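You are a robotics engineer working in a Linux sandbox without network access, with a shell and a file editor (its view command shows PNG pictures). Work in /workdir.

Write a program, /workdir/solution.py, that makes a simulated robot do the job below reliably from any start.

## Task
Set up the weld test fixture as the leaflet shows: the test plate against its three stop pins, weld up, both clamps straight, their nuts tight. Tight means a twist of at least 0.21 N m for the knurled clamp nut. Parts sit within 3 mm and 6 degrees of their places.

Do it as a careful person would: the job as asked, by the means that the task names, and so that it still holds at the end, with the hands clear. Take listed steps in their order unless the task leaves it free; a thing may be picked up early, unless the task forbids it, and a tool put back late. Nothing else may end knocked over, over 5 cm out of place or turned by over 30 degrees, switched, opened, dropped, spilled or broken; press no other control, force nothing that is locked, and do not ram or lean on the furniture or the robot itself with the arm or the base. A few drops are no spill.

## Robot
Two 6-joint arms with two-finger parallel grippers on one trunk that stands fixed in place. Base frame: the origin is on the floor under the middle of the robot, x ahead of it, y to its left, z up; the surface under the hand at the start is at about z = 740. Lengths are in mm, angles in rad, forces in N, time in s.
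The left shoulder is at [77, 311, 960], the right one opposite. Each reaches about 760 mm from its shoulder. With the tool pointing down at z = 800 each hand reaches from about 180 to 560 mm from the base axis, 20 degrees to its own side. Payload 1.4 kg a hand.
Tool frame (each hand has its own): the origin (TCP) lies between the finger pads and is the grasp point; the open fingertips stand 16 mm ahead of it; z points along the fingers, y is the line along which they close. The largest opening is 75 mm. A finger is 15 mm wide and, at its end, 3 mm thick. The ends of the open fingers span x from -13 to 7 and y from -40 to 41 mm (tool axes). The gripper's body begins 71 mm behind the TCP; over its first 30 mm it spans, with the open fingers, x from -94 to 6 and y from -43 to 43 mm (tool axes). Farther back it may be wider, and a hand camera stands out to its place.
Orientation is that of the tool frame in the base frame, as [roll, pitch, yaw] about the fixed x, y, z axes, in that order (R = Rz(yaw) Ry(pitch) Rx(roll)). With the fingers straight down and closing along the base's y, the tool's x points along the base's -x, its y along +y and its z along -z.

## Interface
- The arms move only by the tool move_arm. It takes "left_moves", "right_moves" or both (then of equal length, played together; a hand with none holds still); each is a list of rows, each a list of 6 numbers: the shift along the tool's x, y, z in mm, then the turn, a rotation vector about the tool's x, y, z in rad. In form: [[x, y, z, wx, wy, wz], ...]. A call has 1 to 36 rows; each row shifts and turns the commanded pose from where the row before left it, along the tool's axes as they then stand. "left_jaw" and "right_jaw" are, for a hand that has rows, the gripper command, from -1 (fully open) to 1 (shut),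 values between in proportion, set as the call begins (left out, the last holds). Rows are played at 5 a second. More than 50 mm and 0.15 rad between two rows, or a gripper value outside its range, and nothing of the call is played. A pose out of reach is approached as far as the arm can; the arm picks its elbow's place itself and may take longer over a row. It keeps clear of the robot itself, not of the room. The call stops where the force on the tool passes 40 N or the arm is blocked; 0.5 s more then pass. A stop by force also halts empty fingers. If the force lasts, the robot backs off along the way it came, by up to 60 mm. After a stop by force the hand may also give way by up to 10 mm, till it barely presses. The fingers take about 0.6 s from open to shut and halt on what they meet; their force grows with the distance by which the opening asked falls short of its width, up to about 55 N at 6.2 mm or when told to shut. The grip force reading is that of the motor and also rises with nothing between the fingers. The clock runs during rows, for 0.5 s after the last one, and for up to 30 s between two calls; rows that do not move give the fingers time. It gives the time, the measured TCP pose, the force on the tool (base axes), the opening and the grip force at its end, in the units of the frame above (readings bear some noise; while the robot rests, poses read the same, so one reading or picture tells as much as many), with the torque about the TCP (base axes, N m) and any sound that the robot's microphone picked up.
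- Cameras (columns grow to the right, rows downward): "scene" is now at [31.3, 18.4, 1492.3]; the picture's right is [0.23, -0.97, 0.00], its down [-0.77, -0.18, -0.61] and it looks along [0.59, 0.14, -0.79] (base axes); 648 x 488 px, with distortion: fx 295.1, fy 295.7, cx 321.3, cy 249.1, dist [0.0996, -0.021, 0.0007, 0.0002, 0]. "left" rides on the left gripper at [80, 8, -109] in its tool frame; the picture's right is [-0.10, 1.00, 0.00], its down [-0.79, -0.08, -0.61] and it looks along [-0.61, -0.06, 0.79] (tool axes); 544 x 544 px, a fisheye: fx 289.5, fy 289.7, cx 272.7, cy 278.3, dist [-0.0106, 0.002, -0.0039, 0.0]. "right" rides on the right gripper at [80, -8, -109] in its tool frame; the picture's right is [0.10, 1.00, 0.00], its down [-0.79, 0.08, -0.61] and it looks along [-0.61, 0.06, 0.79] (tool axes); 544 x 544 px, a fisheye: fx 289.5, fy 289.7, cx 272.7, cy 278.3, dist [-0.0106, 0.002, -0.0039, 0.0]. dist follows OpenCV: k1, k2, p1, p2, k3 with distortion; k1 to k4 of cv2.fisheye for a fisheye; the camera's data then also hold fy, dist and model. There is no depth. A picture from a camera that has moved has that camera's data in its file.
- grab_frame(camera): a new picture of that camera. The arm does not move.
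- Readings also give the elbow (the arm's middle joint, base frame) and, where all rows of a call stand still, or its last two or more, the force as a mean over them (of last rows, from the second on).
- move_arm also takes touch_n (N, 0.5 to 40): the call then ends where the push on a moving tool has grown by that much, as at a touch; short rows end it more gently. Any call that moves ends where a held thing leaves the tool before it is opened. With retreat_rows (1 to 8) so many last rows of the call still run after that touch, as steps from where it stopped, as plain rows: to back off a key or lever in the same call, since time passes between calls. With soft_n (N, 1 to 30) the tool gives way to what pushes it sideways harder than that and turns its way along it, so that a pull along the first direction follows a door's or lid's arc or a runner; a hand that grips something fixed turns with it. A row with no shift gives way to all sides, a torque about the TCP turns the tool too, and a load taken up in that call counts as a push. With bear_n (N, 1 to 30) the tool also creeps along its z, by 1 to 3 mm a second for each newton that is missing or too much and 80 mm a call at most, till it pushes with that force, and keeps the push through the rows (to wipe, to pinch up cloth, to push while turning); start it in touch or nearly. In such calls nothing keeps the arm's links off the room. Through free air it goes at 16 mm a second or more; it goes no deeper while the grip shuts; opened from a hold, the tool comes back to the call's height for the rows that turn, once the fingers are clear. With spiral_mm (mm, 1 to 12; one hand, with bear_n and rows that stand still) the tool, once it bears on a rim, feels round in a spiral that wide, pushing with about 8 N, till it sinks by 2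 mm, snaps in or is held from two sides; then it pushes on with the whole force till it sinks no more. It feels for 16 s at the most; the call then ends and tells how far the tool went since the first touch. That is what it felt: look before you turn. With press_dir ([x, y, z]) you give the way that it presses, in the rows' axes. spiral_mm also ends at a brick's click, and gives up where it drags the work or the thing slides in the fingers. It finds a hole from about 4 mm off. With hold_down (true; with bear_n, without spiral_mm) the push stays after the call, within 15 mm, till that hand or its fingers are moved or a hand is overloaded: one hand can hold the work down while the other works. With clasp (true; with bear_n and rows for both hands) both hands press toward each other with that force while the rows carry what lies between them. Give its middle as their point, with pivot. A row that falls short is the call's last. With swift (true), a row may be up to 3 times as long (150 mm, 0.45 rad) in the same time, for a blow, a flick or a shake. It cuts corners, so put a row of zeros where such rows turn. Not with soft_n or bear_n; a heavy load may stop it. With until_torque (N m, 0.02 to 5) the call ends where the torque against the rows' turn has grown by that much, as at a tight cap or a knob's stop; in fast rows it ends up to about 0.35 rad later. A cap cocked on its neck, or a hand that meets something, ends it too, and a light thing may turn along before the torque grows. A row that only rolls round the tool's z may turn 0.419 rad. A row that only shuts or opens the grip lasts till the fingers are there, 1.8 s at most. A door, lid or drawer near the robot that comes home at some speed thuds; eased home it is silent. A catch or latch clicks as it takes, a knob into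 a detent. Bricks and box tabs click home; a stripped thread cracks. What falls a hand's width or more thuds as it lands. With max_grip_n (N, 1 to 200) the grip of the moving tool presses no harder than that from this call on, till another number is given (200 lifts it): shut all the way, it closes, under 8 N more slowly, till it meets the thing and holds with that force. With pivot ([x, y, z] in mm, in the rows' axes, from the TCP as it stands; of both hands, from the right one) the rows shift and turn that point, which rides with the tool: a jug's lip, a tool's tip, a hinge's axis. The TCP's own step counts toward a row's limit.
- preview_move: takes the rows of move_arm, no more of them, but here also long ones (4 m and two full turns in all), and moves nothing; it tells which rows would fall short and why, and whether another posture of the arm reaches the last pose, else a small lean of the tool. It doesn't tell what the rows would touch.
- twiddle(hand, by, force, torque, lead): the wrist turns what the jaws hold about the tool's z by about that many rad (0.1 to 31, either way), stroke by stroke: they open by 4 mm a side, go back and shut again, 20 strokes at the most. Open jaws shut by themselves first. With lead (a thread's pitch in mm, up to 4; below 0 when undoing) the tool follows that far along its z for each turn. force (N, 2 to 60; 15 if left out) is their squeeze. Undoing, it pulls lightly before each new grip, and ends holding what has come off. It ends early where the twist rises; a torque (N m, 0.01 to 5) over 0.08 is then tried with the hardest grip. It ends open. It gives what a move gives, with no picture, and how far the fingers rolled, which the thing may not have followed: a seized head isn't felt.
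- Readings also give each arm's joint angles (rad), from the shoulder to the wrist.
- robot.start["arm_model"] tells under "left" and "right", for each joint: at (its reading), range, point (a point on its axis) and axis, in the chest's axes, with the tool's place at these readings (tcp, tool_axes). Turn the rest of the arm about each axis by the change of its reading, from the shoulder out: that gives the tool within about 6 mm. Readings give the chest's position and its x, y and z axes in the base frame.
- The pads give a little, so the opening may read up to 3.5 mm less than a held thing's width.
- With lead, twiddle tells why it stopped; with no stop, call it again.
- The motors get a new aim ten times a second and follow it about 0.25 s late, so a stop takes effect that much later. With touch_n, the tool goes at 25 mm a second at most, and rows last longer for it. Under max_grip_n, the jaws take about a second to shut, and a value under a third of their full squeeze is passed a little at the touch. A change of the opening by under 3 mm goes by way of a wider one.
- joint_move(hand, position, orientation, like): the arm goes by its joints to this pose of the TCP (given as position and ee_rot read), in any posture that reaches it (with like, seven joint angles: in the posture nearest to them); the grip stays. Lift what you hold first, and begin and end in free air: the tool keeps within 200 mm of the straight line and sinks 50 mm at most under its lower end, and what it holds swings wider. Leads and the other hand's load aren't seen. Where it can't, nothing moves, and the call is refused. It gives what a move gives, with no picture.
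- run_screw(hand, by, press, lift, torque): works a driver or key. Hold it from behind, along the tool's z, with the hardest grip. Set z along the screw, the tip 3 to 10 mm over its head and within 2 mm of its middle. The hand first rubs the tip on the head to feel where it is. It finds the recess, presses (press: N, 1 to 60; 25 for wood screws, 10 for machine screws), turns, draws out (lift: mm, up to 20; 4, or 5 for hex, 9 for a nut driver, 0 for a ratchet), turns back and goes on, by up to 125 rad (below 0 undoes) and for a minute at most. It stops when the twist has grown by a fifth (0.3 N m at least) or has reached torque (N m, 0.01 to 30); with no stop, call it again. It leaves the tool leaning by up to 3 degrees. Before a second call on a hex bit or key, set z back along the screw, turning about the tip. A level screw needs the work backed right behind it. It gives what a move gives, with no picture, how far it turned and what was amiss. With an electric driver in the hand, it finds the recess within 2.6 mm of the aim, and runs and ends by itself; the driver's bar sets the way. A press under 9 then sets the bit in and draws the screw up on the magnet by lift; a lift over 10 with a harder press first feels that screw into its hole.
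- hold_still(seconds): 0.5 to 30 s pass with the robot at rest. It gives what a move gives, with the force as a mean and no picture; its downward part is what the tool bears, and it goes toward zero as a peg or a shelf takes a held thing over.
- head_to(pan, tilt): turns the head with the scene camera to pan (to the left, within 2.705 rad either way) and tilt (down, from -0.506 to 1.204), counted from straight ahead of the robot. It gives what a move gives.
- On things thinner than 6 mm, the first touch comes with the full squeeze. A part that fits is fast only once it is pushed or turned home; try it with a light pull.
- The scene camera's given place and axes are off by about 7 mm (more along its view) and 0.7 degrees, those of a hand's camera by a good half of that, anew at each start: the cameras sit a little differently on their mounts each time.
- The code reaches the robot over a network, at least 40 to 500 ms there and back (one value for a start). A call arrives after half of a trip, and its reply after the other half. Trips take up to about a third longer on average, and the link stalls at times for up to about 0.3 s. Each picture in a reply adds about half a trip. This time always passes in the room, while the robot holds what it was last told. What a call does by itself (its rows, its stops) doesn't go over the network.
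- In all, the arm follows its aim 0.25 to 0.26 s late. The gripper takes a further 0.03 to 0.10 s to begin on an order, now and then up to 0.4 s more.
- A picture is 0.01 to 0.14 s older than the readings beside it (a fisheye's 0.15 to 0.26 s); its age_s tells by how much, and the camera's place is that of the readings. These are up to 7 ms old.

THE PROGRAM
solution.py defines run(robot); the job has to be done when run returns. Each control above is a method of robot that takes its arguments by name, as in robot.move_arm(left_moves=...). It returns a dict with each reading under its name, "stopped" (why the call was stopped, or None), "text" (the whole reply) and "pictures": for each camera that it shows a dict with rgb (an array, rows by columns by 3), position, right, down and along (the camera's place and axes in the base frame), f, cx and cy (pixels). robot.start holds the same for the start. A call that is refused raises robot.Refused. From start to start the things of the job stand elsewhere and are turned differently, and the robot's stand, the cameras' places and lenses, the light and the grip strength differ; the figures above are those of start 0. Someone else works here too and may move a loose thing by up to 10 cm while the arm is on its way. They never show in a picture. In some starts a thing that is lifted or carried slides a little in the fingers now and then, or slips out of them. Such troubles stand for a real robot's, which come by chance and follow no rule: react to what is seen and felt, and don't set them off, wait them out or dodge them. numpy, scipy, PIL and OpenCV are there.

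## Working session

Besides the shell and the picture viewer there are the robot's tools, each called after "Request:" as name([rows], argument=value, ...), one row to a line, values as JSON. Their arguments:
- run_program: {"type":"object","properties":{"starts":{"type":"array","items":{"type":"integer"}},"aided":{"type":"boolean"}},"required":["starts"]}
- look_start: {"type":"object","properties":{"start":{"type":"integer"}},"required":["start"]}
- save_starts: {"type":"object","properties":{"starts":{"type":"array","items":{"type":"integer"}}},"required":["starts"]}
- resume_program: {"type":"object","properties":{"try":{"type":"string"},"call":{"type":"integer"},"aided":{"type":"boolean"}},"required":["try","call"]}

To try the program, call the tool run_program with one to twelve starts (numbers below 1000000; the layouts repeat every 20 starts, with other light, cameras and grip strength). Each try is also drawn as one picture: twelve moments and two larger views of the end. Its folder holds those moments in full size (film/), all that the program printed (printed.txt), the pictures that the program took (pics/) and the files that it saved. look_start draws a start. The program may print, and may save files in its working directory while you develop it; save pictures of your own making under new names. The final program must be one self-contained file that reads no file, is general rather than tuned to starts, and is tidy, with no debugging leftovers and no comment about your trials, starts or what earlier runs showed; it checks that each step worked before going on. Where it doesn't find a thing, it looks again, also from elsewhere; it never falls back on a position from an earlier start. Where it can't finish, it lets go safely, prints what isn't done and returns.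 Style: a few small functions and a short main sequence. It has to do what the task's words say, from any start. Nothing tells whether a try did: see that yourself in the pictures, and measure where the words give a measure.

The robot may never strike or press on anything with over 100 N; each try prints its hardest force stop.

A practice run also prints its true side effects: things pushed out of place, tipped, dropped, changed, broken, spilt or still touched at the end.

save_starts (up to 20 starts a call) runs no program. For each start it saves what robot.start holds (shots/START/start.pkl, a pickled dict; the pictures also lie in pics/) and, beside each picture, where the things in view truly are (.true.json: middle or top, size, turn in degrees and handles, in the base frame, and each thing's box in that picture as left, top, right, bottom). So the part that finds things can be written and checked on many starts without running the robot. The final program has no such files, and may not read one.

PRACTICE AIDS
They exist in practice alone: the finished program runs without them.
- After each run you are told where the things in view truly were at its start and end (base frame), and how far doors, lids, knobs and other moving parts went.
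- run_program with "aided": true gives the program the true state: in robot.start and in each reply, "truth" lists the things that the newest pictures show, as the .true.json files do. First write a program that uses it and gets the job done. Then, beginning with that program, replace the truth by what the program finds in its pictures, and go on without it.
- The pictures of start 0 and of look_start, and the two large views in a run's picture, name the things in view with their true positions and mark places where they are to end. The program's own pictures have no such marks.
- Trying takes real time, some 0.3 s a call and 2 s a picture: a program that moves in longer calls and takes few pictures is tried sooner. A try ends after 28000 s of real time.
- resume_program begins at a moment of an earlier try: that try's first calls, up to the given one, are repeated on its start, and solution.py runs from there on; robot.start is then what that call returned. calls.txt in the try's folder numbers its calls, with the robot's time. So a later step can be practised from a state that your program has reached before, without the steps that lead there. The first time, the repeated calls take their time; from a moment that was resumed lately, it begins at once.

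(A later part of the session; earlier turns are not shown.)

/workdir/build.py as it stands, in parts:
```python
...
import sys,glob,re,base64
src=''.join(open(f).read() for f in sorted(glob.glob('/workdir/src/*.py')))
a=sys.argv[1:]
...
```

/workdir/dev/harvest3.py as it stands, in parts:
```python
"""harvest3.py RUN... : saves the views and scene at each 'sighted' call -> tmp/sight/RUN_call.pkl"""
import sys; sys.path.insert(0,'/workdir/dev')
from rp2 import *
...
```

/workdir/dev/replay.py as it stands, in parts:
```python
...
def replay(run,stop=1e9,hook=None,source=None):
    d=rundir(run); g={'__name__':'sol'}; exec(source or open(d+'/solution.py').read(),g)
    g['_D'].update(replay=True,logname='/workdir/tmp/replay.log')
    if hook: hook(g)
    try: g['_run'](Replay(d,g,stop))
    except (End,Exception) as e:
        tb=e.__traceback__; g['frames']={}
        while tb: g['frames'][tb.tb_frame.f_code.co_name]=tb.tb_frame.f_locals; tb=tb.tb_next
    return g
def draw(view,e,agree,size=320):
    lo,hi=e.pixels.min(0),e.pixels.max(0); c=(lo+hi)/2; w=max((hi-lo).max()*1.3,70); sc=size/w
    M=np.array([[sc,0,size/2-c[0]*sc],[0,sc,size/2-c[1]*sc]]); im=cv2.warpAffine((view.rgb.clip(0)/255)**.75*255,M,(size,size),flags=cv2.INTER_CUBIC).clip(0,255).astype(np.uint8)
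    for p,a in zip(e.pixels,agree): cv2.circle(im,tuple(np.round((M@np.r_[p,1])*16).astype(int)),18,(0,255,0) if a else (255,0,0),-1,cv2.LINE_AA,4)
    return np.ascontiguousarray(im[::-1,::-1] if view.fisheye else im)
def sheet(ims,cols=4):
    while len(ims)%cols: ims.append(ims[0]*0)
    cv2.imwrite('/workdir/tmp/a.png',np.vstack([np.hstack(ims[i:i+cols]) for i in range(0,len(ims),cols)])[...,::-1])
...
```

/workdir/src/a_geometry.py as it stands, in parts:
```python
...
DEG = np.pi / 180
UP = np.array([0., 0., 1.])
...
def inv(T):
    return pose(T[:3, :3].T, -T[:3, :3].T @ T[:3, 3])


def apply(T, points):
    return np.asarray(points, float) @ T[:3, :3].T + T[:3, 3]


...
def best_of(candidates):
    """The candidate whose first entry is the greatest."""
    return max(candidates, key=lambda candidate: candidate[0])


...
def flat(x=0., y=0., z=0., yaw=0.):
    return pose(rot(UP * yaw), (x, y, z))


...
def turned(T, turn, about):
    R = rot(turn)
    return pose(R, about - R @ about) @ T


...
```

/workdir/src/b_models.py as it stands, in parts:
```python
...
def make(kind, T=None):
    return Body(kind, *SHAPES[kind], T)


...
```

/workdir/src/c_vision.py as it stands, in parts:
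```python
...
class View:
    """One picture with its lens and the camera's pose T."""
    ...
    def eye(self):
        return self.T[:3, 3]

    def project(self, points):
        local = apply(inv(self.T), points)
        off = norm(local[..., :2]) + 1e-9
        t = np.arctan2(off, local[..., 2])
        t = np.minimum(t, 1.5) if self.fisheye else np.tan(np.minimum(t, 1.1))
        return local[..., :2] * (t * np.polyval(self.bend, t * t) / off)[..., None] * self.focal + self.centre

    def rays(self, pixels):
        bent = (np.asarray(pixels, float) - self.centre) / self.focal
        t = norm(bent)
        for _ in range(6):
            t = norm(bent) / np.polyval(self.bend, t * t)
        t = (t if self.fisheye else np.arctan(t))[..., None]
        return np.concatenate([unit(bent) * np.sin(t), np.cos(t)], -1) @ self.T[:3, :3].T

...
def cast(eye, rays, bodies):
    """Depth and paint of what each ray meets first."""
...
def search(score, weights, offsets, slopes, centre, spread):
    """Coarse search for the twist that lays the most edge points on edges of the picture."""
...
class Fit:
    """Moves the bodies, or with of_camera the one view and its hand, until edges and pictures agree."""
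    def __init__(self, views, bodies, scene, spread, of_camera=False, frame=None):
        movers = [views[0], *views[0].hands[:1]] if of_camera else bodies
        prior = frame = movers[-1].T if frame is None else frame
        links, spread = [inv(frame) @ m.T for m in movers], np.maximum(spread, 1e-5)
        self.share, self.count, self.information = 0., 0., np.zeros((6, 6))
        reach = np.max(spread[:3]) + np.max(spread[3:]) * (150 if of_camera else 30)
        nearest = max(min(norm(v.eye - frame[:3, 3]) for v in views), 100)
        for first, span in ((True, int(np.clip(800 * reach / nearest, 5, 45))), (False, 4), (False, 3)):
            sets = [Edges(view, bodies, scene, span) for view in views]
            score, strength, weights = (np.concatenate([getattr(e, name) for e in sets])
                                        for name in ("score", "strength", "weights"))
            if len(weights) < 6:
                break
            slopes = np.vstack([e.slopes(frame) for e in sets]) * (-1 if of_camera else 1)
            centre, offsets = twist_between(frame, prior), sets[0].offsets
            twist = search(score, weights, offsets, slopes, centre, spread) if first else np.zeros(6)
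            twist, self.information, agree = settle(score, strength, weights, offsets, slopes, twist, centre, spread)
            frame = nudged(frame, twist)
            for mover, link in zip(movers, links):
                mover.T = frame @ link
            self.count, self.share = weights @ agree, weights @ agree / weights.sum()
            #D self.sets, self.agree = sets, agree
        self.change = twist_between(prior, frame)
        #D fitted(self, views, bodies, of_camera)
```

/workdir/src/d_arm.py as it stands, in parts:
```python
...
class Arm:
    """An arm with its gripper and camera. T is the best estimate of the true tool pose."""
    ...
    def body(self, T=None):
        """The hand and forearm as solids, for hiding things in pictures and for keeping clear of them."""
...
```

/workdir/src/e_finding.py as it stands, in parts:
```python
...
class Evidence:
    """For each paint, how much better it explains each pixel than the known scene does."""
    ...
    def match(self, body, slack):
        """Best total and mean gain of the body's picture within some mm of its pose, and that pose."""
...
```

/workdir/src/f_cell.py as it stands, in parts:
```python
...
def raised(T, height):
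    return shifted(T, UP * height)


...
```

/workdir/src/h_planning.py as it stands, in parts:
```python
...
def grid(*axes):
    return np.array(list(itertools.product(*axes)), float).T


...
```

```bash
cd /workdir && export OMP_NUM_THREADS=1 OPENBLAS_NUM_THREADS=1 && cat > dev/sight.py <<'EOF'
import sys,glob,pickle,os; sys.path.insert(0,'/workdir/dev')
import numpy as np, cv2
from replay import draw, sheet
g={'__name__':'sol'}
src=''.join(open(f).read()+'\n' for f in sorted(glob.glob('/workdir/src/*.py')))
src=src.replace('#D self.sets','self.sets')
exec(src,g)
globals().update({k:v for k,v in g.items() if not k.startswith('__')})
def load(f):
    d=pickle.load(open(f,'rb')); views=[]
    arms=[]
    for a in d['arms']:
        arm=Arm.__new__(Arm); arm.side=a['side']; arm.sign=1 if a['side']=='left' else -1; arm.T=a['T']; arm.opening=a['opening']; arms.append(arm)
    for arm,v,h in zip(arms,d['views'],d['hands']): arm.mount=inv(h[0])@v['T']
    for i,(v,h) in enumerate(zip(d['views'],d['hands'])):
        w=View.__new__(View); w.__dict__.update(v); w.rgb=w.rgb.astype(np.float32); w.fisheye=True
        w.hands=[arms[i].body(h[0]),arms[1-i].body(h[1])]; views.append(w)
    things=[make(k,T) for k,T in d['things']]
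    return views,things,d['seat'],arms,d['truth']
EOF
cat > tmp/s1.py <<'EOF'
import sys; sys.path.insert(0,'dev')
from sight import *
ims=[]
for f in sys.argv[1:]:
    views,things,seat,arms,truth=load('tmp/sight/%s.pkl'%f)
    part=make('shield',seat)
    print([v.eye.round() for v in views])
    for lean in (0,.085):
        part.T=turned(seat,seat[:3,0]*lean,seat[:3,3]+6*UP)
        fit=Fit(views,[part],things,np.array([.3,.3,0,.001,0,0]),frame=raised(seat,6))
        k=0
        for e in fit.sets:
            im=draw(e.view,e,fit.agree[k:k+len(e.pixels)],480); cv2.putText(im,'%.2f %d %.2f'%(lean,fit.count,fit.share),(5,20),0,.6,(255,255,0),2); ims.append(im); k+=len(e.pixels)
sheet(ims,4)
EOF
rm -f tmp/a.png; python3 tmp/s1.py 024_start104_0943 024_start103_0892; for r in 109 110; do grep -E "  ends|  leans|straddle" runs/024_start$r/log.txt | sed -E 's/ +/ /g; s/ends \[[^]]*\]//' | paste - - | cut -c1-130; done
```

```text
[array([427.,  59., 906.]), array([ 628., -188.,  817.])]
[array([437., 108., 909.]), array([ 639., -145.,  792.])]
974 straddle 3.0924074404561215 [689 -49 825] h74 t77	980  [ 0.6 -0.9 -0.6 0.1 -2.6 -0.2]
980 leans ['66/-2.5', '67/-2.5', '68/-2.6']	980 straddle 3.106636782545647 [689 -49 825] h74 t77
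982  [ 0.4 -0.8 -0.5 0.2 -2.3 -0.2]	982 leans ['65/-2.5', '66/-2.3', '67/-2.4']
986  [ 0.3 -1. -0.9 -0. 0.2 -0.1]	986 leans ['53/0.5', '75/0.8', '79/0.9']
991  [ 1.1 -1. -0.3 -0.1 -5.9 -0.2]	991 leans ['78/-5.4', '80/-5.5', '80/-5.6']
1000  [ 0.2 -1.7 -0.8 -0.1 -1.2 -0.2]	1000 leans ['53/-1.1', '54/-1.2', '55/-1.3']
1004  [-0.2 -1.6 -0.7 -0. 1.1 -0.1]	1004 leans ['42/-1.0', '60/1.0', '61/1.2']
1009  [ 0.5 -2.2 -0.5 -0.4 -5.2 -0.1]	1009 leans ['67/-5.2', '69/-5.3', '70/-5.5']
1017  [-0.1 -2. -0.7 0. 0.4 -0.2]	1017 leans ['47/-1.2', '61/0.1', '61/-0.1']
1022  [-0.1 -2.1 -0.6 -0. 0.2 -0.2]	1022 leans ['40/-1.3', '60/-0.0', '61/0.1']
1026  [-0.3 -1.9 -0.7 0.1 1.4 -0.1]	1026 leans ['40/-0.3', '63/1.5', '67/1.3']
1031  [-0.3 -2.2 -0.4 -0.2 1.6 -0. ]	1031 leans ['67/1.9', '80/1.6', '82/1.6']
910 straddle 2.039576704606084 [662 -57 825] h85 t71	916  [ 0.3 -0.6 -0.8 0.1 0.2 0. ]
916 leans ['54/-0.2', '63/0.8', '65/0.6']	916 straddle 2.0466198164620657 [662 -57 825] h83 t71
918  [-0. -0.7 -0.6 0.1 0.6 -0. ]	918 leans ['55/0.0', '65/0.8', '66/0.4']
923  [ 1.3 -0.9 -0.5 0.2 -5.7 0.2]	923 leans ['66/-6.1', '67/-6.2', '69/-6.0']
931  [-0.6 -0.6 -0.9 0.1 4.1 0. ]	931 leans ['44/2.3', '48/2.3', '53/3.1']
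935  [-0.2 -0.8 -0.7 -0.1 1.8 -0.2]	935 leans ['49/1.5', '57/1.6', '59/1.7']
940  [-1.1 -0.4 -0.6 0.1 5.3 0.1]	940 leans ['52/3.9', '65/4.6', '69/4.9']
949  [-0.7 -0.5 -0.7 0. 3.3 0. ]	949 leans ['48/1.6', '56/2.2', '58/2.3']
953  [-0.8 -0.6 -0.6 -0.1 3.6 -0. ]	953 leans ['51/2.1', '54/2.2', '57/2.9']
957  [-0.5 -0.4 -0.1 0.1 -0.4 -0. ]	957 leans ['59/-1.1', '61/-0.8', '62/-0.8']
962  [-0.7 -0.6 -0.7 -0.1 3.2 -0.1]	962 leans ['53/1.9', '57/1.9', '58/1.9']
968  [-0.8 -0.5 -0.6 -0.1 3.5 -0. ]	968 leans ['51/1.7', '68/3.1', '69/3.1']
976  [-0.8 -0.6 -0.6 -0.1 3. -0.2]	976 leans ['55/2.0', '56/1.9', '59/2.2']
980  [-0.2 -0.5 -0.8 -0.1 1.8 -0.1]	980 leans ['53/1.6', '58/1.5', '59/1.6']
985  [-1. -0.6 -0.7 -0.1 4.9 -0. ]	985 leans ['58/3.7', '66/4.4', '69/4.4']
993  [-0.9 -0.7 -0.7 -0.2 4. -0.2]	993 leans ['49/2.2', '54/2.6', '56/2.5']
997  [-0.9 -0.6 -0.4 -0.1 2.8 -0.1]	997 leans ['59/1.9', '61/1.9', '62/1.9']
1001  [-0.7 -0.5 -0.3 -0. 1.1 -0.1]	1001 leans ['60/0.6', '61/0.7', '62/0.6']
1006  [-1.3 -0.5 -0.6 -0. 5.5 0. ]	1006 leans ['52/3.1', '67/5.0', '68/4.9']
1015  [-0.9 -0.7 -0.7 -0.1 3.8 -0.1]	1015 leans ['50/1.9', '55/2.3', '56/2.2']
1019  [-0.7 -0.6 -0.4 -0.1 1.8 -0.1]	1019 leans ['59/1.0', '59/1.2', '60/1.2']
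1023  [-0.8 -0.4 -0.2 0.1 1.1 -0.1]	1023 leans ['57/0.1', '58/0.3', '58/0.3']
1029  [-1.1 -0.7 -0.7 -0.1 5.4 -0.1]	1029 leans ['51/3.1', '68/5.1', '69/5.1']
1037  [-0.8 -0.7 -0.6 -0.1 3.2 -0.2]	1037 leans ['51/1.7', '56/2.1', '59/2.8']
1041  [-0.6 -0.6 -0.2 -0.1 0.5 -0.1]	1041 leans ['56/0.0', '57/-0.1', '58/0.1']
1046  [-1.1 -0.6 -0.6 -0.1 5.4 -0. ]	1046 leans ['51/3.4', '65/5.0', '67/5.0']
1054  [-0.7 -0.5 -0.7 0. 3.4 -0. ]	1054 leans ['44/1.4', '54/2.1', '55/2.1']
1058  [-0.6 -0.6 -0.3 -0.2 1. -0.2]	1058 leans ['58/0.2', '58/0.3', '58/0.4']
1063  [-1.2 -0.5 -0.7 -0. 5.5 0. ]	1063 leans ['51/3.2', '65/4.9', '65/5.0']
1071  [-0.7 -0.5 -0.8 -0.1 3.6 -0.1]	1071 leans ['47/1.4', '55/2.6', '57/2.8']
1076  [-0.3 -0.5 -0.3 -0. -0.4 -0.1]	1076 leans ['57/-1.1', '57/-1.0', '59/-1.1']
1081  [-0.5 -0.3 -0.2 0.1 -0.2 -0.1]	1081 leans ['72/-0.3', '72/-0.4', '72/-0.6']
```

View /workdir/tmp/a.png

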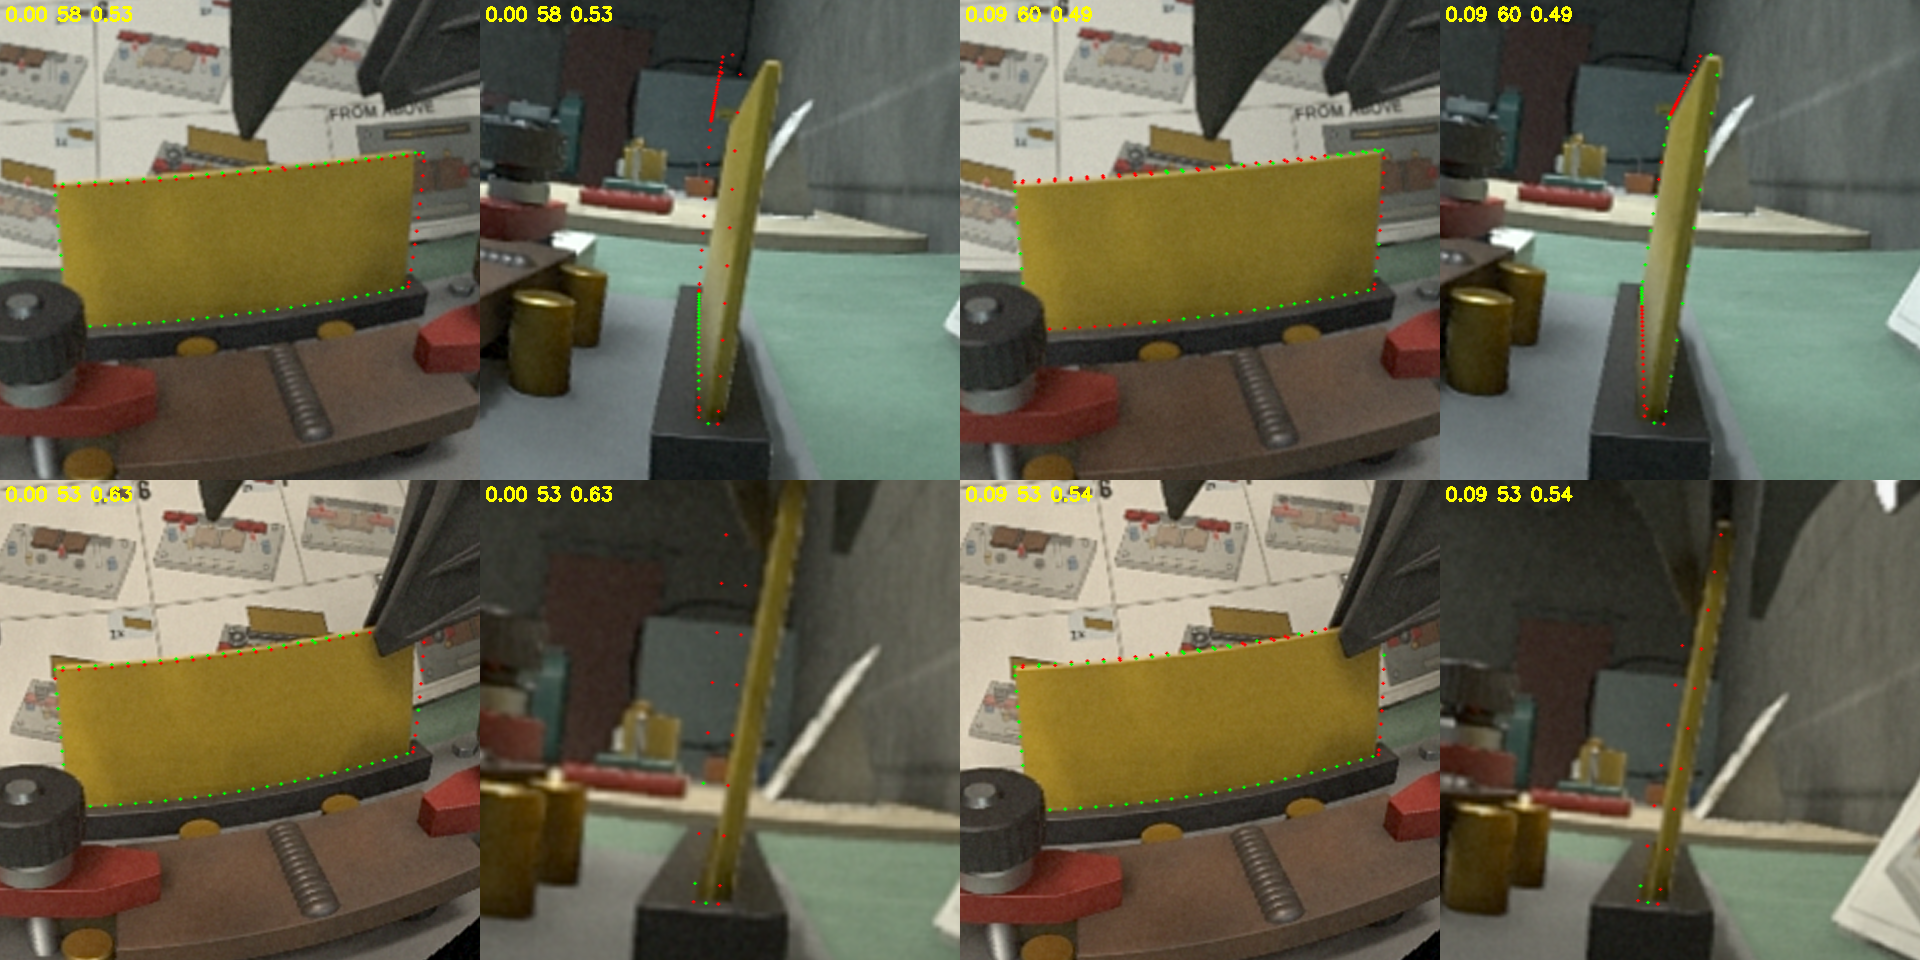

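```bash
cd /workdir && export OMP_NUM_THREADS=1 OPENBLAS_NUM_THREADS=1 && cat src/e_finding.py; (timeout 500 python3 dev/harvest3.py $(ls runs | grep ^022_) > tmp/h3a.out 2>&1 &) ; timeout 500 python3 dev/harvest3.py $(ls runs | grep ^023_) | cut -c1-100;  ls tmp/sight | wc -l
```

```text
# ---------------------------------------------------------------- finding things

def in_work_area(points):
    return (np.abs(points[..., 0] - 530) < 290) & (np.abs(points[..., 1]) < 520) & (points[..., 2] < BENCH_Z + 75)


def surface_points(view, rays, depth):
    return view.eye + rays * np.minimum(depth, (BENCH_Z - view.eye[2]) / np.minimum(rays[:, 2], -1e-3))[:, None]


class Evidence:
    """For each paint, how much better it explains each pixel than the known scene does."""

    def __init__(self, view, scene, grounds=("bench", "base", "hole", "label", "black", "wood", "bore", "rust", "weld", "red")):
        self.view, self.scene, self.stride = view, [*scene, *view.hands], 2 if view.fisheye else 1
        rgb = (cv2.GaussianBlur(view.rgb, (3, 3), 0) if view.fisheye else view.rgb)[::self.stride, ::self.stride]
        shape = rgb.shape[:2]
        pixels = np.stack(np.mgrid[:shape[0], :shape[1]][::-1], -1).reshape(-1, 2) * self.stride
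        rays = view.rays(pixels)
        depth, paint = cast(view.eye, rays, self.scene)
        points = surface_points(view, rays, depth)
        usable = view.shows(pixels) & (paint < PAINT["hand"])
        area = usable & in_work_area(points) & np.isin(paint - paint % 2, [PAINT[name] for name in grounds])
        self.rays, self.points = rays.reshape(*shape, 3), points.reshape(*shape, 3)
        self.depth, self.usable, self.area, paint = (a.reshape(shape) for a in (depth, usable, area, paint))
        bare = self.area & (paint == PAINT["bench"])
        self.logs = np.log(rgb * PALETTE[PAINT["bench"]] / (np.median(rgb[bare], 0) + 1 if bare.any() else 80) + 8)
        self.known = np.maximum(self.likelihood(PAINT["bench"]), -.5)
        for p in np.unique(paint):
            near = cv2.dilate((paint == p).astype(np.uint8), np.ones((3, 3))) > 0
            self.known[near] = np.maximum(self.known[near], self.likelihood(p, near))
        self.maps = {}

    def likelihood(self, paint, where=slice(None)):
        usual = np.log(PALETTE[paint] + 8)
        miss = self.logs[where] - usual
        light = miss.mean(-1)
        tint = .028 + .8 / np.exp(usual.mean()) + .14 * norm(usual - usual.mean()) * (paint != PAINT["bench"])
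        shade = np.where(light < 0, .7 if paint == PAINT["bench"] else .45, .42 if paint % 2 else .33)
        return -.5 * (light / shade) ** 2 - 4 * np.log1p((norm(miss - light[..., None]) / tint) ** 2 / 8) - 2 * np.log(tint)

    def gain(self, paint):
        if paint not in self.maps:
            self.maps[paint] = (np.tanh((self.likelihood(paint) - self.known) / 3) * self.usable).astype(np.float32)
        return self.maps[paint]

    def match(self, body, slack):
        """Best total and mean gain of the body's picture within some mm of its pose, and that pose."""
        middle, pixels = body.middle, self.view.project(apply(body.T, np.vstack([s.corners for s in body.solids])))
        pad = int(slack * self.view.focal[0] / max(norm(middle - self.view.eye), 100) / self.stride) + 1
        (x0, y0), (x1, y1) = np.clip(np.array([pixels.min(0), pixels.max(0) + 3]) / self.stride, 0, self.depth.shape[::-1]).astype(int)
        if x1 <= x0 or y1 <= y0:
            return 0., 0., body.T
        depth, paint = (a.reshape(y1 - y0, -1) for a in cast(self.view.eye, self.rays[y0:y1, x0:x1].reshape(-1, 3), [body]))
        seen = (depth < self.depth[y0:y1, x0:x1] + slack) & self.usable[y0:y1, x0:x1]
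        total = -1e-4 * norm(np.mgrid[-pad:pad + 1, -pad:pad + 1].T)
        for p in np.unique(paint[seen]):
            total += cv2.matchTemplate(np.pad(self.gain(p), pad)[y0:y1 + 2 * pad, x0:x1 + 2 * pad],
                                       (seen & (paint == p)).astype(np.float32), cv2.TM_CCORR)
        shift = (np.array(np.unravel_index(total.argmax(), total.shape))[::-1] - pad) * self.stride
        ray = self.view.rays(self.view.project(middle) + shift)
        found = self.view.eye + ray * (middle[2] - self.view.eye[2]) / min(ray[2], -.05)
        return total.max(), total.max() / max(seen.sum(), .6 * np.isfinite(depth).sum(), 1), shifted(body.T, (found - middle) * (1, 1, 0))

    def spots(self, body, count):
        """Places on the grounds where the body's main colour gathers."""
        solid = body.solids[0]
        scale = self.view.focal[0] / np.median(norm(self.points[self.area] - self.view.eye)) / self.stride
        heat = np.maximum(self.gain(solid.paint), self.gain(solid.paint + 1)).clip(0) * self.area
        size = max(.35 * solid.radius * scale, 1.2)
        heat = cv2.GaussianBlur(heat, (0, 0), size) - cv2.GaussianBlur(np.maximum(heat, .6 * (self.known < 3)), (0, 0), 3 * size)
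        for _ in range(count):
            y, x = np.unravel_index(heat.argmax(), heat.shape)
            if heat[y, x] > .04:
                yield self.points[y, x]
            cv2.circle(heat, (int(x), int(y)), int(3 * size) + 1, 0., -1)

    def find(self, body, rests):
        """Looks for the body, in any of some resting poses, all over the picture; gives the best quality and pose."""
        results, before = [(0., None)], body.T
        for spot in self.spots(body, 7):
            matches, ray = [], unit(spot - self.view.eye)
            for rest in rests:
                middle = apply(rest, body.solids[0].middle)
                body.T = shifted(rest, spot + (ray * middle[2] / ray[2] - middle) * (1, 1, 0))
                matches.append(self.match(body, 4 + .5 * body.solids[0].radius))
            body.T = best_of(matches)[2]
            _, gain, body.T = self.match(body, 4)
            if gain > best_of(results)[0]:
                fit = Fit([self.view], [body], self.scene, np.array([3, 3, 0, 0, 0, .08]), frame=pose(p=body.T[:3, 3]))
                if fit.count > 4 and in_work_area(body.T[:3, 3]) and gap(body.middle, self.scene) > 1:
                    results.append((self.match(body, 1)[1] * fit.share, body.T))
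        body.T = before
        #D note("  find", body.kind, [("%.2f" % q, T[:2, 3].round()) for q, T in results[1:]])
        return best_of(results)


def meeting_point(eyes, points):
    """Where the lines of sight from some eyes through some points come nearest to each other."""
    across = [np.eye(3) - .998 * np.outer(ray, ray) for ray in unit(np.subtract(points, eyes))]
    return np.linalg.solve(sum(across), sum(a @ p for a, p in zip(across, points)))


def pin_down(views, scene, body, rests):
    """Finds how a body lies or leans near its present place, from two views; gives the quality of the match."""
    evidence, random = [Evidence(view, scene) for view in views], np.random.default_rng(0)
    solid, start, may_sink = body.solids[0], body.middle, 14 if body.kind == "shield" else 2

    def tried(R, point, slack):
        body.T = pose(R, point - R @ solid.middle)
        totals, _, poses = zip(*(e.match(body, slack) for e in evidence))
        point = meeting_point([view.eye for view in views], [apply(T, solid.middle) for T in poses])
        outline = (solid.points[::3] - solid.middle) @ R.T + point
        room = min(outline[:, 2].min() - BENCH_Z + 2, gap(outline, scene) + may_sink)
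        return sum(totals) / (1 + (max(-room, room - 16, 0) / (5 + 2 * slack)) ** 2), R, point

    def refined(R, point, boldness):
        for turn, slack in ((.4, 9), (.25, 5), (.15, 3), (.15, 3), (.08, 2), (.04, 1)):
            turns = [np.zeros(3), *random.normal(size=(14 * boldness, 3)) * turn]
            merit, R, point = best_of(tried(rot(t) @ R, point, slack) for t in turns)
        body.T = pose(R, point - R @ solid.middle)
        for spread in (2.5, 1.2):
            fit = Fit(views, [body], scene, np.repeat([spread, .7 * spread / solid.radius], 3), frame=pose(p=point))
        quality = (fit.count > 12) * fit.share * (.5 + np.mean([e.match(body, 1)[1] for e in evidence]))
        return merit * fit.share * (1 - .08 * boldness), quality, body.T

    seeds = sorted((tried(rest[:3, :3], start, 10 + .4 * solid.radius) for rest in rests), key=lambda seed: -seed[0])
    _, quality, body.T = best_of(refined(R, point, boldness) for _, R, point in seeds[:6] for boldness in (0, 1))
    #D note("  pin down", body.kind, "%.2f" % quality, body.middle, body.T[:3, 2] * 100)
    return quality


023_start20 [105, 107, 112, 118, 127, 132, 137, 143]
023_start26 [107, 109, 114, 120]
023_start33 [117, 119, 124, 132, 137]
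023_start60 [127, 129, 135]
023_start64 [120, 122, 127, 132, 138, 147, 152, 158]
023_start69 [120, 122, 127, 132, 138, 148, 153, 159]
023_start79 [128, 130, 136, 145, 150, 156, 165, 171]
023_start90 [132, 134, 139, 144, 150]
023_start92 [129, 131, 136, 142]
023_start93 [109, 111, 116, 122]
240
```

```bash
cd /workdir && export OMP_NUM_THREADS=1 OPENBLAS_NUM_THREADS=1 && cat > tmp/s2.py <<'EOF'
import sys,re,time; sys.path.insert(0,'dev')
from sight import *
def yellow_lean(view, part, seat, scene):
    e=Evidence(view,scene)
    res=[]
    for lean in np.arange(-7,7.1,.5)*DEG:
        part.T=turned(seat,seat[:3,0]*lean,seat[:3,3]+6*UP)
        res.append((e.match(part,0.)[0],lean))
    return best_of(res)
def direct(view, part, seat):
    lean,off=grid(np.arange(-8,8.1,.25)*DEG,np.arange(-1.5,1.6,.25))
    r,gg,b=np.moveaxis(view.rgb,-1,0); yellow=np.clip(((np.minimum(r,gg)-b)/(r+15)-.3)*6,-1,1)
    corners=view.project(apply(seat,list(itertools.product((-75,75),(-12,12),(13,75)))))
    lo,hi=corners.min(0).clip(0,543).astype(int),corners.max(0).clip(0,543).astype(int)
    px=np.stack(np.mgrid[lo[0]:hi[0],lo[1]:hi[1]:3],-1).reshape(-1,2); rays=view.rays(px); y=yellow[px[:,1],px[:,0]]
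    hidden=cast(view.eye,rays,view.hands)[0]
    res=[]
    for l,o in zip(lean,off):
        part.T=turned(seat@flat(0,o),seat[:3,0]*l,seat[:3,3]+6*UP)
        res.append((y@(cast(view.eye,rays,[part])[0]<hidden),l,o))
    return best_of(res)
for f in sorted(glob.glob('tmp/sight/%s*.pkl'%sys.argv[1])):
    views,things,seat,arms,truth=load(f); name=os.path.basename(f)[:-4]; run,n=name.rsplit('_',1)
    log=open('runs/%s/log.txt'%run).read()
    m=re.search(r'\n%d +ends \[[^]]*\] \[([^]]*)\]'%int(n),log); m2=re.search(r'\n%d +leans .*/(.*)\'\]'%int(n),log)
    if not m or not m2: continue
    part=make('shield',seat)
    t=time.time(); a=yellow_lean(views[1],part,seat,things); t=time.time()-t
    d=direct(views[1],part,seat)
    print(name[-13:],'free %5s con %5s'%(m[1].split()[4],m2[1]),'ev %5.1f (%4d)'%(a[1]/DEG,a[0]),'direct %5.1f %4.1f (%4d)'%(d[1]/DEG,d[2],d[0]),'open %.0f'%arms[1].opening,'eye dx %.0f'%(views[1].eye[0]-seat[0,3]),[(x['centre'][0],x.get('tilt')) for x in truth],flush=True)
EOF
(timeout 570 python3 tmp/s2.py 023 > tmp/s2a.out 2>&1 &); timeout 570 python3 tmp/s2.py 024 > tmp/s2b.out 2>&1; sleep 5; cat tmp/s2a.out tmp/s2b.out | cut -c5-
```

```text
rt20_0105 free  -4.1 con  -2.1 ev  -2.5 (1476) direct  -1.8  0.8 (1673) open 15 eye dx -58 [(685.0, 2)]
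rt20_0107 free  -1.8 con  -2.4 ev  -2.5 (1473) direct  -1.5  1.0 (1670) open 15 eye dx -59 [(685.0, 2)]
rt20_0112 free   0.4 con   0.4 ev   0.5 (1466) direct   0.8  0.2 (1866) open 15 eye dx -55 [(687.0, 0)]
rt20_0118 free  -5.8 con  -6.1 ev  -4.5 ( 992) direct  -6.5 -0.5 ( 586) open 34 eye dx -56 [(683.0, 5)]
rt20_0127 free  -0.4 con  -0.2 ev  -0.5 (1534) direct   0.8  0.8 (1858) open 15 eye dx -58 [(686.0, 0)]
rt20_0132 free  -0.3 con   0.0 ev   0.0 (1434) direct   0.5  0.5 (1803) open 15 eye dx -56 [(687.0, 0)]
rt20_0137 free   0.7 con   1.4 ev   1.0 (1457) direct   2.0  0.8 (1925) open 15 eye dx -55 [(687.0, 1)]
rt20_0143 free   1.4 con   1.0 ev   2.0 (1641) direct  -0.2 -0.8 (1876) open 34 eye dx -56 [(687.0, 1)]
rt26_0107 free   5.6 con  -3.4 ev  -3.5 ( 232) direct  -3.0  0.2 ( 336) open 9 eye dx -7 [(635.0, 3)]
rt26_0109 free    5. con  -3.4 ev  -2.5 ( 231) direct  -3.2  0.2 ( 332) open 9 eye dx -7 [(635.0, 3)]
rt26_0114 free    1. con   0.2 ev   0.5 ( 195) direct   0.0  0.2 ( 314) open 9 eye dx -4 [(636.0, 0)]
rt26_0120 free  -0.8 con   0.4 ev   0.0 ( 234) direct  -0.2 -0.2 ( 350) open 29 eye dx -4 [(636.0, 0)]
rt33_0117 free  -1.6 con   0.4 ev   0.0 ( 942) direct  -0.5 -0.5 (1237) open 12 eye dx -34 [(687.0, 0)]
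rt33_0119 free  -0.3 con   0.5 ev   0.0 ( 944) direct   0.0  0.0 (1233) open 12 eye dx -34 [(687.0, 0)]
rt33_0124 free  -5.6 con  -5.5 ev  -5.5 ( 726) direct  -6.2 -0.8 ( 771) open 31 eye dx -35 [(683.0, 5)]
rt33_0132 free   0.7 con   0.8 ev   0.5 ( 969) direct   1.0  0.5 (1265) open 12 eye dx -35 [(686.0, 0)]
rt33_0137 free  -0.6 con   0.5 ev   1.0 ( 994) direct  -1.8 -1.2 (1262) open 31 eye dx -35 [(686.0, 0)]
rt60_0127 free   0.2 con   1.6 ev   1.5 (1708) direct   1.0 -0.2 (2379) open 16 eye dx -59 [(687.0, 1)]
rt60_0129 free   0.5 con   1.5 ev   1.5 (1736) direct   1.2 -0.2 (2376) open 16 eye dx -59 [(687.0, 1)]
rt60_0135 free   0.5 con   1.3 ev   2.5 (2007) direct   0.2 -0.8 (2731) open 35 eye dx -60 [(687.0, 1)]
rt64_0120 free  -3.1 con  -3.1 ev  -1.5 ( 170) direct  -2.8  0.0 ( 545) open 9 eye dx -11 [(635.0, 3)]
rt64_0122 free  -2.5 con  -3.2 ev  -1.0 ( 178) direct  -2.5  0.2 ( 542) open 9 eye dx -11 [(635.0, 3)]
rt64_0127 free  -0.2 con  -0.4 ev   0.5 ( 155) direct  -0.2 -0.2 ( 512) open 9 eye dx -8 [(637.0, 0)]
rt64_0132 free   0.8 con   0.2 ev   1.0 ( 146) direct   0.8  0.0 ( 499) open 9 eye dx -7 [(637.0, 1)]
rt64_0138 free  -5.2 con  -5.0 ev  -5.0 ( 158) direct  -5.0  0.5 ( 302) open 29 eye dx -8 [(633.0, 5)]
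rt64_0147 free  -3.4 con  -3.7 ev  -3.0 ( 184) direct  -2.8  0.2 ( 565) open 9 eye dx -12 [(635.0, 3)]
rt64_0152 free   2.1 con   1.4 ev   1.5 ( 153) direct   1.2  0.0 ( 525) open 9 eye dx -8 [(637.0, 1)]
rt64_0158 free   1.3 con   1.1 ev   0.5 ( 122) direct   1.8  0.2 ( 512) open 29 eye dx -6 [(637.0, 1)]
rt69_0120 free  -1.2 con  -1.3 ev   0.0 ( 789) direct  -1.0  0.5 ( 974) open 12 eye dx -23 [(686.0, 1)]
rt69_0122 free  -1.3 con  -1.2 ev  -0.5 ( 790) direct  -0.8  0.8 ( 971) open 12 eye dx -23 [(686.0, 1)]
rt69_0127 free  -1.6 con   0.1 ev   1.0 ( 785) direct  -0.2  0.2 (1000) open 12 eye dx -22 [(686.0, 0)]
rt69_0132 free   0.8 con   1.1 ev   1.5 ( 781) direct   1.0  0.5 (1010) open 12 eye dx -21 [(687.0, 1)]
rt69_0138 free  -5.6 con  -5.5 ev  -4.5 ( 556) direct  -5.8  0.0 ( 463) open 31 eye dx -20 [(683.0, 5)]
rt69_0148 free  -1.9 con  -2.2 ev  -1.0 ( 821) direct  -1.5  1.0 (1026) open 12 eye dx -25 [(685.0, 2)]
rt69_0153 free   0.5 con   0.9 ev   2.0 ( 787) direct   1.2  0.5 (1016) open 12 eye dx -21 [(687.0, 1)]
rt69_0159 free   0.8 con   1.3 ev   2.0 ( 835) direct   0.5 -0.2 ( 996) open 31 eye dx -20 [(687.0, 1)]
rt79_0128 free    1. con   0.9 ev   0.0 ( 574) direct   1.0  0.8 (1008) open 11 eye dx -30 [(686.0, 0)]
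rt79_0130 free    1. con   1.0 ev   0.5 ( 579) direct   1.2  0.8 (1008) open 11 eye dx -30 [(686.0, 0)]
rt79_0136 free  -5.9 con  -5.8 ev  -6.5 ( 715) direct  -5.5  0.2 (1300) open 30 eye dx -31 [(683.0, 5)]
rt79_0145 free   2.9 con   2.8 ev   2.0 ( 497) direct   3.0  0.5 (1074) open 11 eye dx -28 [(687.0, 2)]
rt79_0150 free   1.9 con   1.6 ev   1.5 ( 576) direct   1.8  0.5 (1000) open 11 eye dx -30 [(687.0, 1)]
rt79_0156 free   -5. con  -4.8 ev  -4.0 ( 705) direct  -5.2  0.0 (1290) open 30 eye dx -31 [(684.0, 4)]
rt79_0165 free   2.3 con   2.4 ev   1.5 ( 528) direct   2.2  0.5 (1084) open 11 eye dx -28 [(687.0, 2)]
rt79_0171 free   2.3 con   2.3 ev   1.5 ( 741) direct   1.8  0.0 (1469) open 30 eye dx -27 [(687.0, 2)]
rt90_0132 free  -5.6 con  -4.7 ev  -4.0 ( 215) direct  -5.2 -0.8 ( 545) open 9 eye dx -10 [(634.0, 5)]
rt90_0134 free  -5.6 con  -4.6 ev  -4.0 ( 224) direct  -5.2 -0.8 ( 545) open 9 eye dx -10 [(634.0, 5)]
rt90_0139 free  -2.2 con  -2.2 ev  -1.0 ( 178) direct  -1.5  0.0 ( 455) open 9 eye dx -6 [(635.0, 2)]
rt90_0144 free   0.7 con   0.9 ev   2.0 ( 171) direct   1.2  0.0 ( 420) open 9 eye dx -3 [(637.0, 1)]
rt90_0150 free   2.2 con   1.9 ev   1.0 ( 121) direct   2.0  0.5 ( 484) open 29 eye dx -3 [(637.0, 1)]
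rt92_0129 free  -1.9 con  -1.0 ev   0.0 ( 332) direct  -1.2  0.0 ( 378) open 9 eye dx -8 [(636.0, 1)]
rt92_0131 free  -2.8 con  -1.0 ev   0.5 ( 324) direct  -1.2  0.0 ( 371) open 9 eye dx -8 [(636.0, 1)]
rt92_0136 free   0.9 con   1.2 ev   2.5 ( 290) direct   0.8  0.0 ( 365) open 9 eye dx -6 [(637.0, 1)]
rt92_0142 free   1.1 con   1.7 ev   1.5 ( 348) direct   0.5 -0.8 ( 432) open 28 eye dx -5 [(637.0, 1)]
rt93_0109 free  -0.1 con  -0.3 ev  -0.5 (1137) direct   0.5  0.8 (1572) open 12 eye dx -42 [(686.0, 0)]
rt93_0111 free  -0.2 con  -0.2 ev  -1.0 (1134) direct   0.0  0.5 (1559) open 12 eye dx -42 [(686.0, 0)]
rt93_0116 free  -2.1 con   0.3 ev   0.0 (1151) direct  -0.2  0.2 (1602) open 12 eye dx -42 [(687.0, 0)]
rt93_0122 free   0.6 con   0.5 ev   1.0 (1223) direct  -1.8 -1.0 (1760) open 32 eye dx -41 [(687.0, 0)]
t100_1173 free   1.7 con   3.3 ev   2.5 (1475) direct   2.5  0.0 (2002) open 15 eye dx -54 []
t100_1175 free    2. con   3.3 ev   2.5 (1481) direct   2.2 -0.2 (1985) open 15 eye dx -54 []
t100_1180 free   0.3 con   1.5 ev   1.5 (1498) direct   2.2  0.5 (1987) open 15 eye dx -53 []
t100_1186 free   -0. con   0.4 ev   1.5 (1736) direct   0.0 -0.2 (2141) open 35 eye dx -53 []
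t101_1162 free  -5.5 con  -5.0 ev  -5.5 ( 504) direct  -4.8 -0.5 ( 520) open 10 eye dx -21 []
t101_1164 free  -5.4 con  -5.3 ev  -3.5 ( 511) direct  -4.5 -0.2 ( 522) open 10 eye dx -21 []
t101_1168 free  -2.1 con  -2.8 ev  -1.0 ( 495) direct  -1.8 -0.5 ( 535) open 10 eye dx -18 []
t101_1172 free   0.6 con  -0.0 ev   1.5 ( 465) direct   0.2 -1.0 ( 521) open 10 eye dx -15 []
t101_1176 free   0.9 con   0.1 ev   1.5 ( 442) direct   0.5 -1.2 ( 474) open 10 eye dx -15 []
t101_1180 free   1.7 con   0.9 ev   2.5 ( 448) direct   1.2 -1.0 ( 486) open 10 eye dx -14 []
t101_1186 free   1.5 con   0.8 ev   2.0 ( 509) direct   0.8 -1.0 ( 595) open 30 eye dx -15 []
t102_0876 free  -1.9 con  -6.4 ev  -1.5 ( 540) direct  -2.0  0.0 ( 740) open 9 eye dx -20 []
t102_0884 free  -5.4 con  -5.3 ev  -5.0 ( 366) direct  -5.5 -0.2 ( 456) open 29 eye dx -20 []
t102_0894 free   1.8 con   1.2 ev   1.5 ( 540) direct   2.0  0.2 ( 799) open 9 eye dx -18 []
t102_0900 free   1.9 con   1.6 ev   1.5 ( 463) direct   0.8 -0.8 ( 866) open 29 eye dx -17 []
t103_0870 free   1.1 con  -4.6 ev   0.5 ( 193) direct   0.8  0.0 ( 287) open 9 eye dx -2 []
t103_0872 free   0.9 con  -4.5 ev   1.0 ( 192) direct   0.8  0.0 ( 278) open 9 eye dx -2 []
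t103_0877 free   2.7 con  -3.3 ev   2.5 ( 192) direct   2.2  0.0 ( 285) open 9 eye dx -1 []
t103_0882 free   4.2 con  -1.6 ev   6.0 ( 175) direct   4.2  0.0 ( 246) open 9 eye dx 1 []
t103_0887 free   4.8 con  -0.7 ev   7.0 ( 159) direct   5.5  0.0 ( 231) open 9 eye dx 2 []
t103_0892 free   5.6 con  -0.7 ev   7.0 ( 158) direct   6.0  0.2 ( 232) open 9 eye dx 2 []
t103_0897 free   5.3 con  -1.0 ev   6.5 ( 155) direct   6.0  0.8 ( 223) open 9 eye dx 2 []
t103_0901 free   1.2 con  -1.8 ev   6.0 ( 195) direct   3.7 -1.5 ( 284) open 9 eye dx -2 []
t103_0905 free   5.9 con  -5.2 ev   7.0 ( 171) direct   0.2 -1.5 ( 239) open 9 eye dx -5 []
t103_0909 free   6.3 con  -8.6 ev  -2.5 ( 156) direct  -3.2 -1.5 ( 157) open 9 eye dx -7 []
t103_0939 free    4. con   1.5 ev   4.5 ( 117) direct  -0.2 -1.5 ( 145) open 74 eye dx -461 []
t104_0895 free   6.7 con  -4.6 ev   2.0 ( 320) direct  -0.2 -0.2 ( 391) open 9 eye dx -8 []
t104_0897 free   5.8 con  -4.7 ev   2.0 ( 318) direct   0.0  0.0 ( 383) open 9 eye dx -8 []
t104_0902 free   1.2 con  -3.0 ev   2.0 ( 282) direct   1.8  0.0 ( 397) open 9 eye dx -5 []
t104_0907 free   4.4 con  -0.7 ev   5.5 ( 261) direct   4.2  0.2 ( 356) open 9 eye dx -3 []
t104_0912 free    5. con  -0.0 ev   7.0 ( 248) direct   5.2  0.2 ( 350) open 9 eye dx -2 []
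t104_0917 free   5.5 con  -0.2 ev   7.0 ( 251) direct   5.0  0.0 ( 363) open 9 eye dx -2 []
t104_0922 free   5.5 con  -0.0 ev   7.0 ( 241) direct   5.8  0.5 ( 348) open 9 eye dx -2 []
t104_0927 free   4.9 con  -0.2 ev   7.0 ( 238) direct   5.5  0.5 ( 347) open 9 eye dx -2 []
t104_0932 free   5.3 con  -0.1 ev   7.0 ( 231) direct   5.0  0.2 ( 333) open 9 eye dx -2 []
t104_0937 free   5.5 con   0.4 ev   7.0 ( 233) direct   5.0  0.0 ( 346) open 9 eye dx -2 []
t104_0943 free    5. con  -0.5 ev   6.5 ( 317) direct   5.2  0.2 ( 414) open 29 eye dx -1 []
t105_1206 free  -4.5 con  -4.2 ev  -4.0 ( 270) direct  -3.5  0.2 ( 350) open 9 eye dx -8 []
t105_1208 free  -4.2 con  -4.0 ev  -4.0 ( 269) direct  -3.5  0.2 ( 348) open 9 eye dx -8 []
t105_1213 free  -2.8 con  -2.8 ev  -2.0 ( 235) direct  -2.2  0.0 ( 312) open 9 eye dx -6 []
t105_1218 free   0.9 con   1.7 ev   3.0 ( 200) direct   1.0  0.0 ( 267) open 9 eye dx -3 []
t105_1224 free   1.1 con   1.8 ev   1.5 ( 286) direct   0.5 -0.5 ( 377) open 28 eye dx -4 []
t106_0859 free  -1.5 con  -1.1 ev  -1.5 ( 293) direct  -1.5  0.0 ( 298) open 9 eye dx -9 []
t106_0861 free  -1.1 con  -1.0 ev  -1.5 ( 296) direct  -1.5  0.0 ( 304) open 9 eye dx -9 []
t106_0866 free    0. con   0.5 ev   2.0 ( 335) direct   0.0  0.0 ( 371) open 9 eye dx -8 []
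t106_0872 free   0.5 con   0.8 ev   0.5 ( 355) direct  -0.8 -0.8 ( 366) open 28 eye dx -8 []
t107_1006 free  -0.1 con   0.5 ev   0.0 ( 148) direct  -0.5 -0.2 ( 315) open 9 eye dx -10 []
t107_1008 free  -0.1 con   0.4 ev   0.0 ( 140) direct  -0.8 -0.5 ( 313) open 9 eye dx -10 []
t107_1014 free   0.1 con   1.0 ev   0.5 ( 282) direct   0.2 -0.2 ( 427) open 28 eye dx -8 []
t108_0853 free   -2. con  -2.1 ev  -3.0 ( 106) direct  -2.2  0.0 ( 240) open 9 eye dx -10 []
t108_0855 free  -1.9 con  -1.8 ev  -3.0 ( 114) direct  -1.8  0.2 ( 243) open 9 eye dx -10 []
t108_0859 free   0.5 con   0.6 ev  -0.5 ( 107) direct   0.0 -0.2 ( 231) open 9 eye dx -8 []
t108_0864 free   0.3 con   0.7 ev   0.0 ( 223) direct  -0.2 -0.5 ( 329) open 28 eye dx -7 []
t109_0980 free  -2.6 con  -2.6 ev  -2.5 ( 710) direct  -2.5  0.0 (1058) open 11 eye dx -26 []
t109_0982 free  -2.3 con  -2.4 ev  -2.5 ( 707) direct  -2.5  0.0 (1057) open 11 eye dx -26 []
t109_0986 free   0.2 con   0.9 ev   1.5 ( 682) direct  -0.2 -0.5 (1074) open 11 eye dx -24 []
t109_0991 free  -5.9 con  -5.6 ev  -6.0 ( 500) direct  -5.8 -0.5 ( 909) open 30 eye dx -23 []
t109_1000 free  -1.2 con  -1.3 ev  -1.5 ( 704) direct  -1.2  0.0 (1068) open 11 eye dx -26 []
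t109_1004 free   1.1 con   1.2 ev   1.0 ( 680) direct   0.8 -0.2 (1055) open 11 eye dx -23 []
t109_1009 free  -5.2 con  -5.5 ev  -6.0 ( 423) direct  -6.2 -1.0 ( 895) open 30 eye dx -23 []
t109_1017 free   0.4 con  -0.1 ev   0.5 ( 755) direct   1.0  0.2 (1139) open 11 eye dx -26 []
t109_1022 free   0.2 con   0.1 ev   0.0 ( 677) direct   0.0 -0.2 (1045) open 11 eye dx -24 []
t109_1026 free   1.4 con   1.3 ev   1.5 ( 648) direct   1.8  0.2 ( 986) open 11 eye dx -22 []
t109_1031 free   1.6 con   1.6 ev   1.5 ( 656) direct   1.2 -0.5 (1246) open 30 eye dx -21 []
t110_0916 free   0.2 con   0.6 ev   1.0 ( 138) direct   0.2 -0.2 ( 250) open 9 eye dx -1 []
t110_0918 free   0.6 con   0.4 ev   1.0 ( 142) direct   0.2 -0.2 ( 234) open 9 eye dx -1 []
t110_0923 free  -5.7 con  -6.0 ev  -5.0 ( 164) direct  -6.2 -1.0 ( 224) open 28 eye dx 0 []
t110_0931 free   4.1 con   3.1 ev   4.5 ( 224) direct   4.5  0.0 ( 320) open 9 eye dx -5 []
t110_0935 free   1.8 con   1.7 ev   3.0 ( 199) direct   3.7  1.0 ( 282) open 9 eye dx -9 []
t110_0940 free   5.3 con   4.9 ev   5.0 ( 249) direct   4.0 -1.0 ( 515) open 28 eye dx -8 []
t110_0949 free   3.3 con   2.3 ev   3.5 ( 211) direct   4.2  0.5 ( 311) open 9 eye dx -7 []
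t110_0953 free   3.6 con   2.9 ev   3.5 ( 210) direct   4.0  0.8 ( 302) open 9 eye dx -7 []
t110_0957 free  -0.4 con  -0.8 ev  -1.0 ( 157) direct  -0.8  0.2 ( 196) open 9 eye dx -10 []
t110_0962 free   3.2 con   1.9 ev   3.0 ( 222) direct   4.2  0.8 ( 315) open 9 eye dx -7 []
t110_0968 free   3.5 con   3.1 ev   3.0 ( 222) direct   2.5 -0.8 ( 461) open 28 eye dx -7 []
t110_0976 free    3. con   2.2 ev   2.5 ( 182) direct   4.0  1.0 ( 253) open 8 eye dx -7 []
t110_0980 free   1.8 con   1.6 ev   2.5 ( 168) direct   3.0  0.5 ( 241) open 8 eye dx -8 []
t110_0985 free   4.9 con   4.4 ev   4.5 ( 250) direct   3.7 -0.8 ( 507) open 28 eye dx -7 []
t110_0993 free    4. con   2.5 ev   4.0 ( 201) direct   4.5  0.5 ( 307) open 10 eye dx -7 []
t110_0997 free   2.8 con   1.9 ev   2.5 ( 192) direct   3.0  0.5 ( 275) open 10 eye dx -9 []
t110_1001 free   1.1 con   0.6 ev   1.0 ( 230) direct   2.0  1.0 ( 294) open 10 eye dx -10 []
t110_1006 free   5.5 con   4.9 ev   4.5 ( 298) direct   4.0 -0.8 ( 573) open 30 eye dx -9 []
t110_1015 free   3.8 con   2.2 ev   3.5 ( 224) direct   4.0  0.5 ( 318) open 9 eye dx -7 []
t110_1019 free   1.8 con   1.2 ev   1.5 ( 181) direct   2.0  0.8 ( 262) open 9 eye dx -10 []
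t110_1023 free   1.1 con   0.3 ev   0.5 ( 183) direct   1.8  0.8 ( 270) open 9 eye dx -10 []
t110_1029 free   5.4 con   5.1 ev   4.5 ( 307) direct   3.7 -1.0 ( 571) open 28 eye dx -9 []
t110_1037 free   3.2 con   2.8 ev   3.0 ( 217) direct   3.5  0.2 ( 306) open 8 eye dx -7 []
t110_1041 free   0.5 con   0.1 ev   0.5 ( 177) direct   2.0  1.2 ( 256) open 8 eye dx -10 []
t110_1046 free   5.4 con   5.0 ev   4.5 ( 288) direct   4.2 -0.5 ( 539) open 28 eye dx -9 []
t110_1054 free   3.4 con   2.1 ev   3.0 ( 216) direct   4.0  0.8 ( 306) open 8 eye dx -7 []
t110_1058 free    1. con   0.4 ev   1.0 ( 176) direct   2.2  1.0 ( 250) open 8 eye dx -10 []
t110_1063 free   5.5 con   5.0 ev   5.0 ( 277) direct   4.0 -1.0 ( 555) open 28 eye dx -8 []
t110_1071 free   3.6 con   2.8 ev   3.5 ( 222) direct   3.7  0.2 ( 311) open 9 eye dx -6 []
t110_1076 free  -0.4 con  -1.1 ev  -1.0 ( 180) direct   0.0  0.8 ( 231) open 9 eye dx -10 []
t110_1081 free  -0.2 con  -0.6 ev  -0.5 ( 227) direct  -1.2 -0.5 ( 397) open 28 eye dx -9 []
t111_0893 free  -0.2 con   0.4 ev   0.5 ( 352) direct   0.0 -0.2 ( 313) open 9 eye dx -21 []
t111_0895 free  -0.2 con   0.5 ev   0.5 ( 354) direct   0.0 -0.2 ( 300) open 9 eye dx -21 []
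t111_0901 free   0.2 con   0.5 ev   0.5 ( 346) direct  -1.0 -1.2 ( 271) open 29 eye dx -22 []
```

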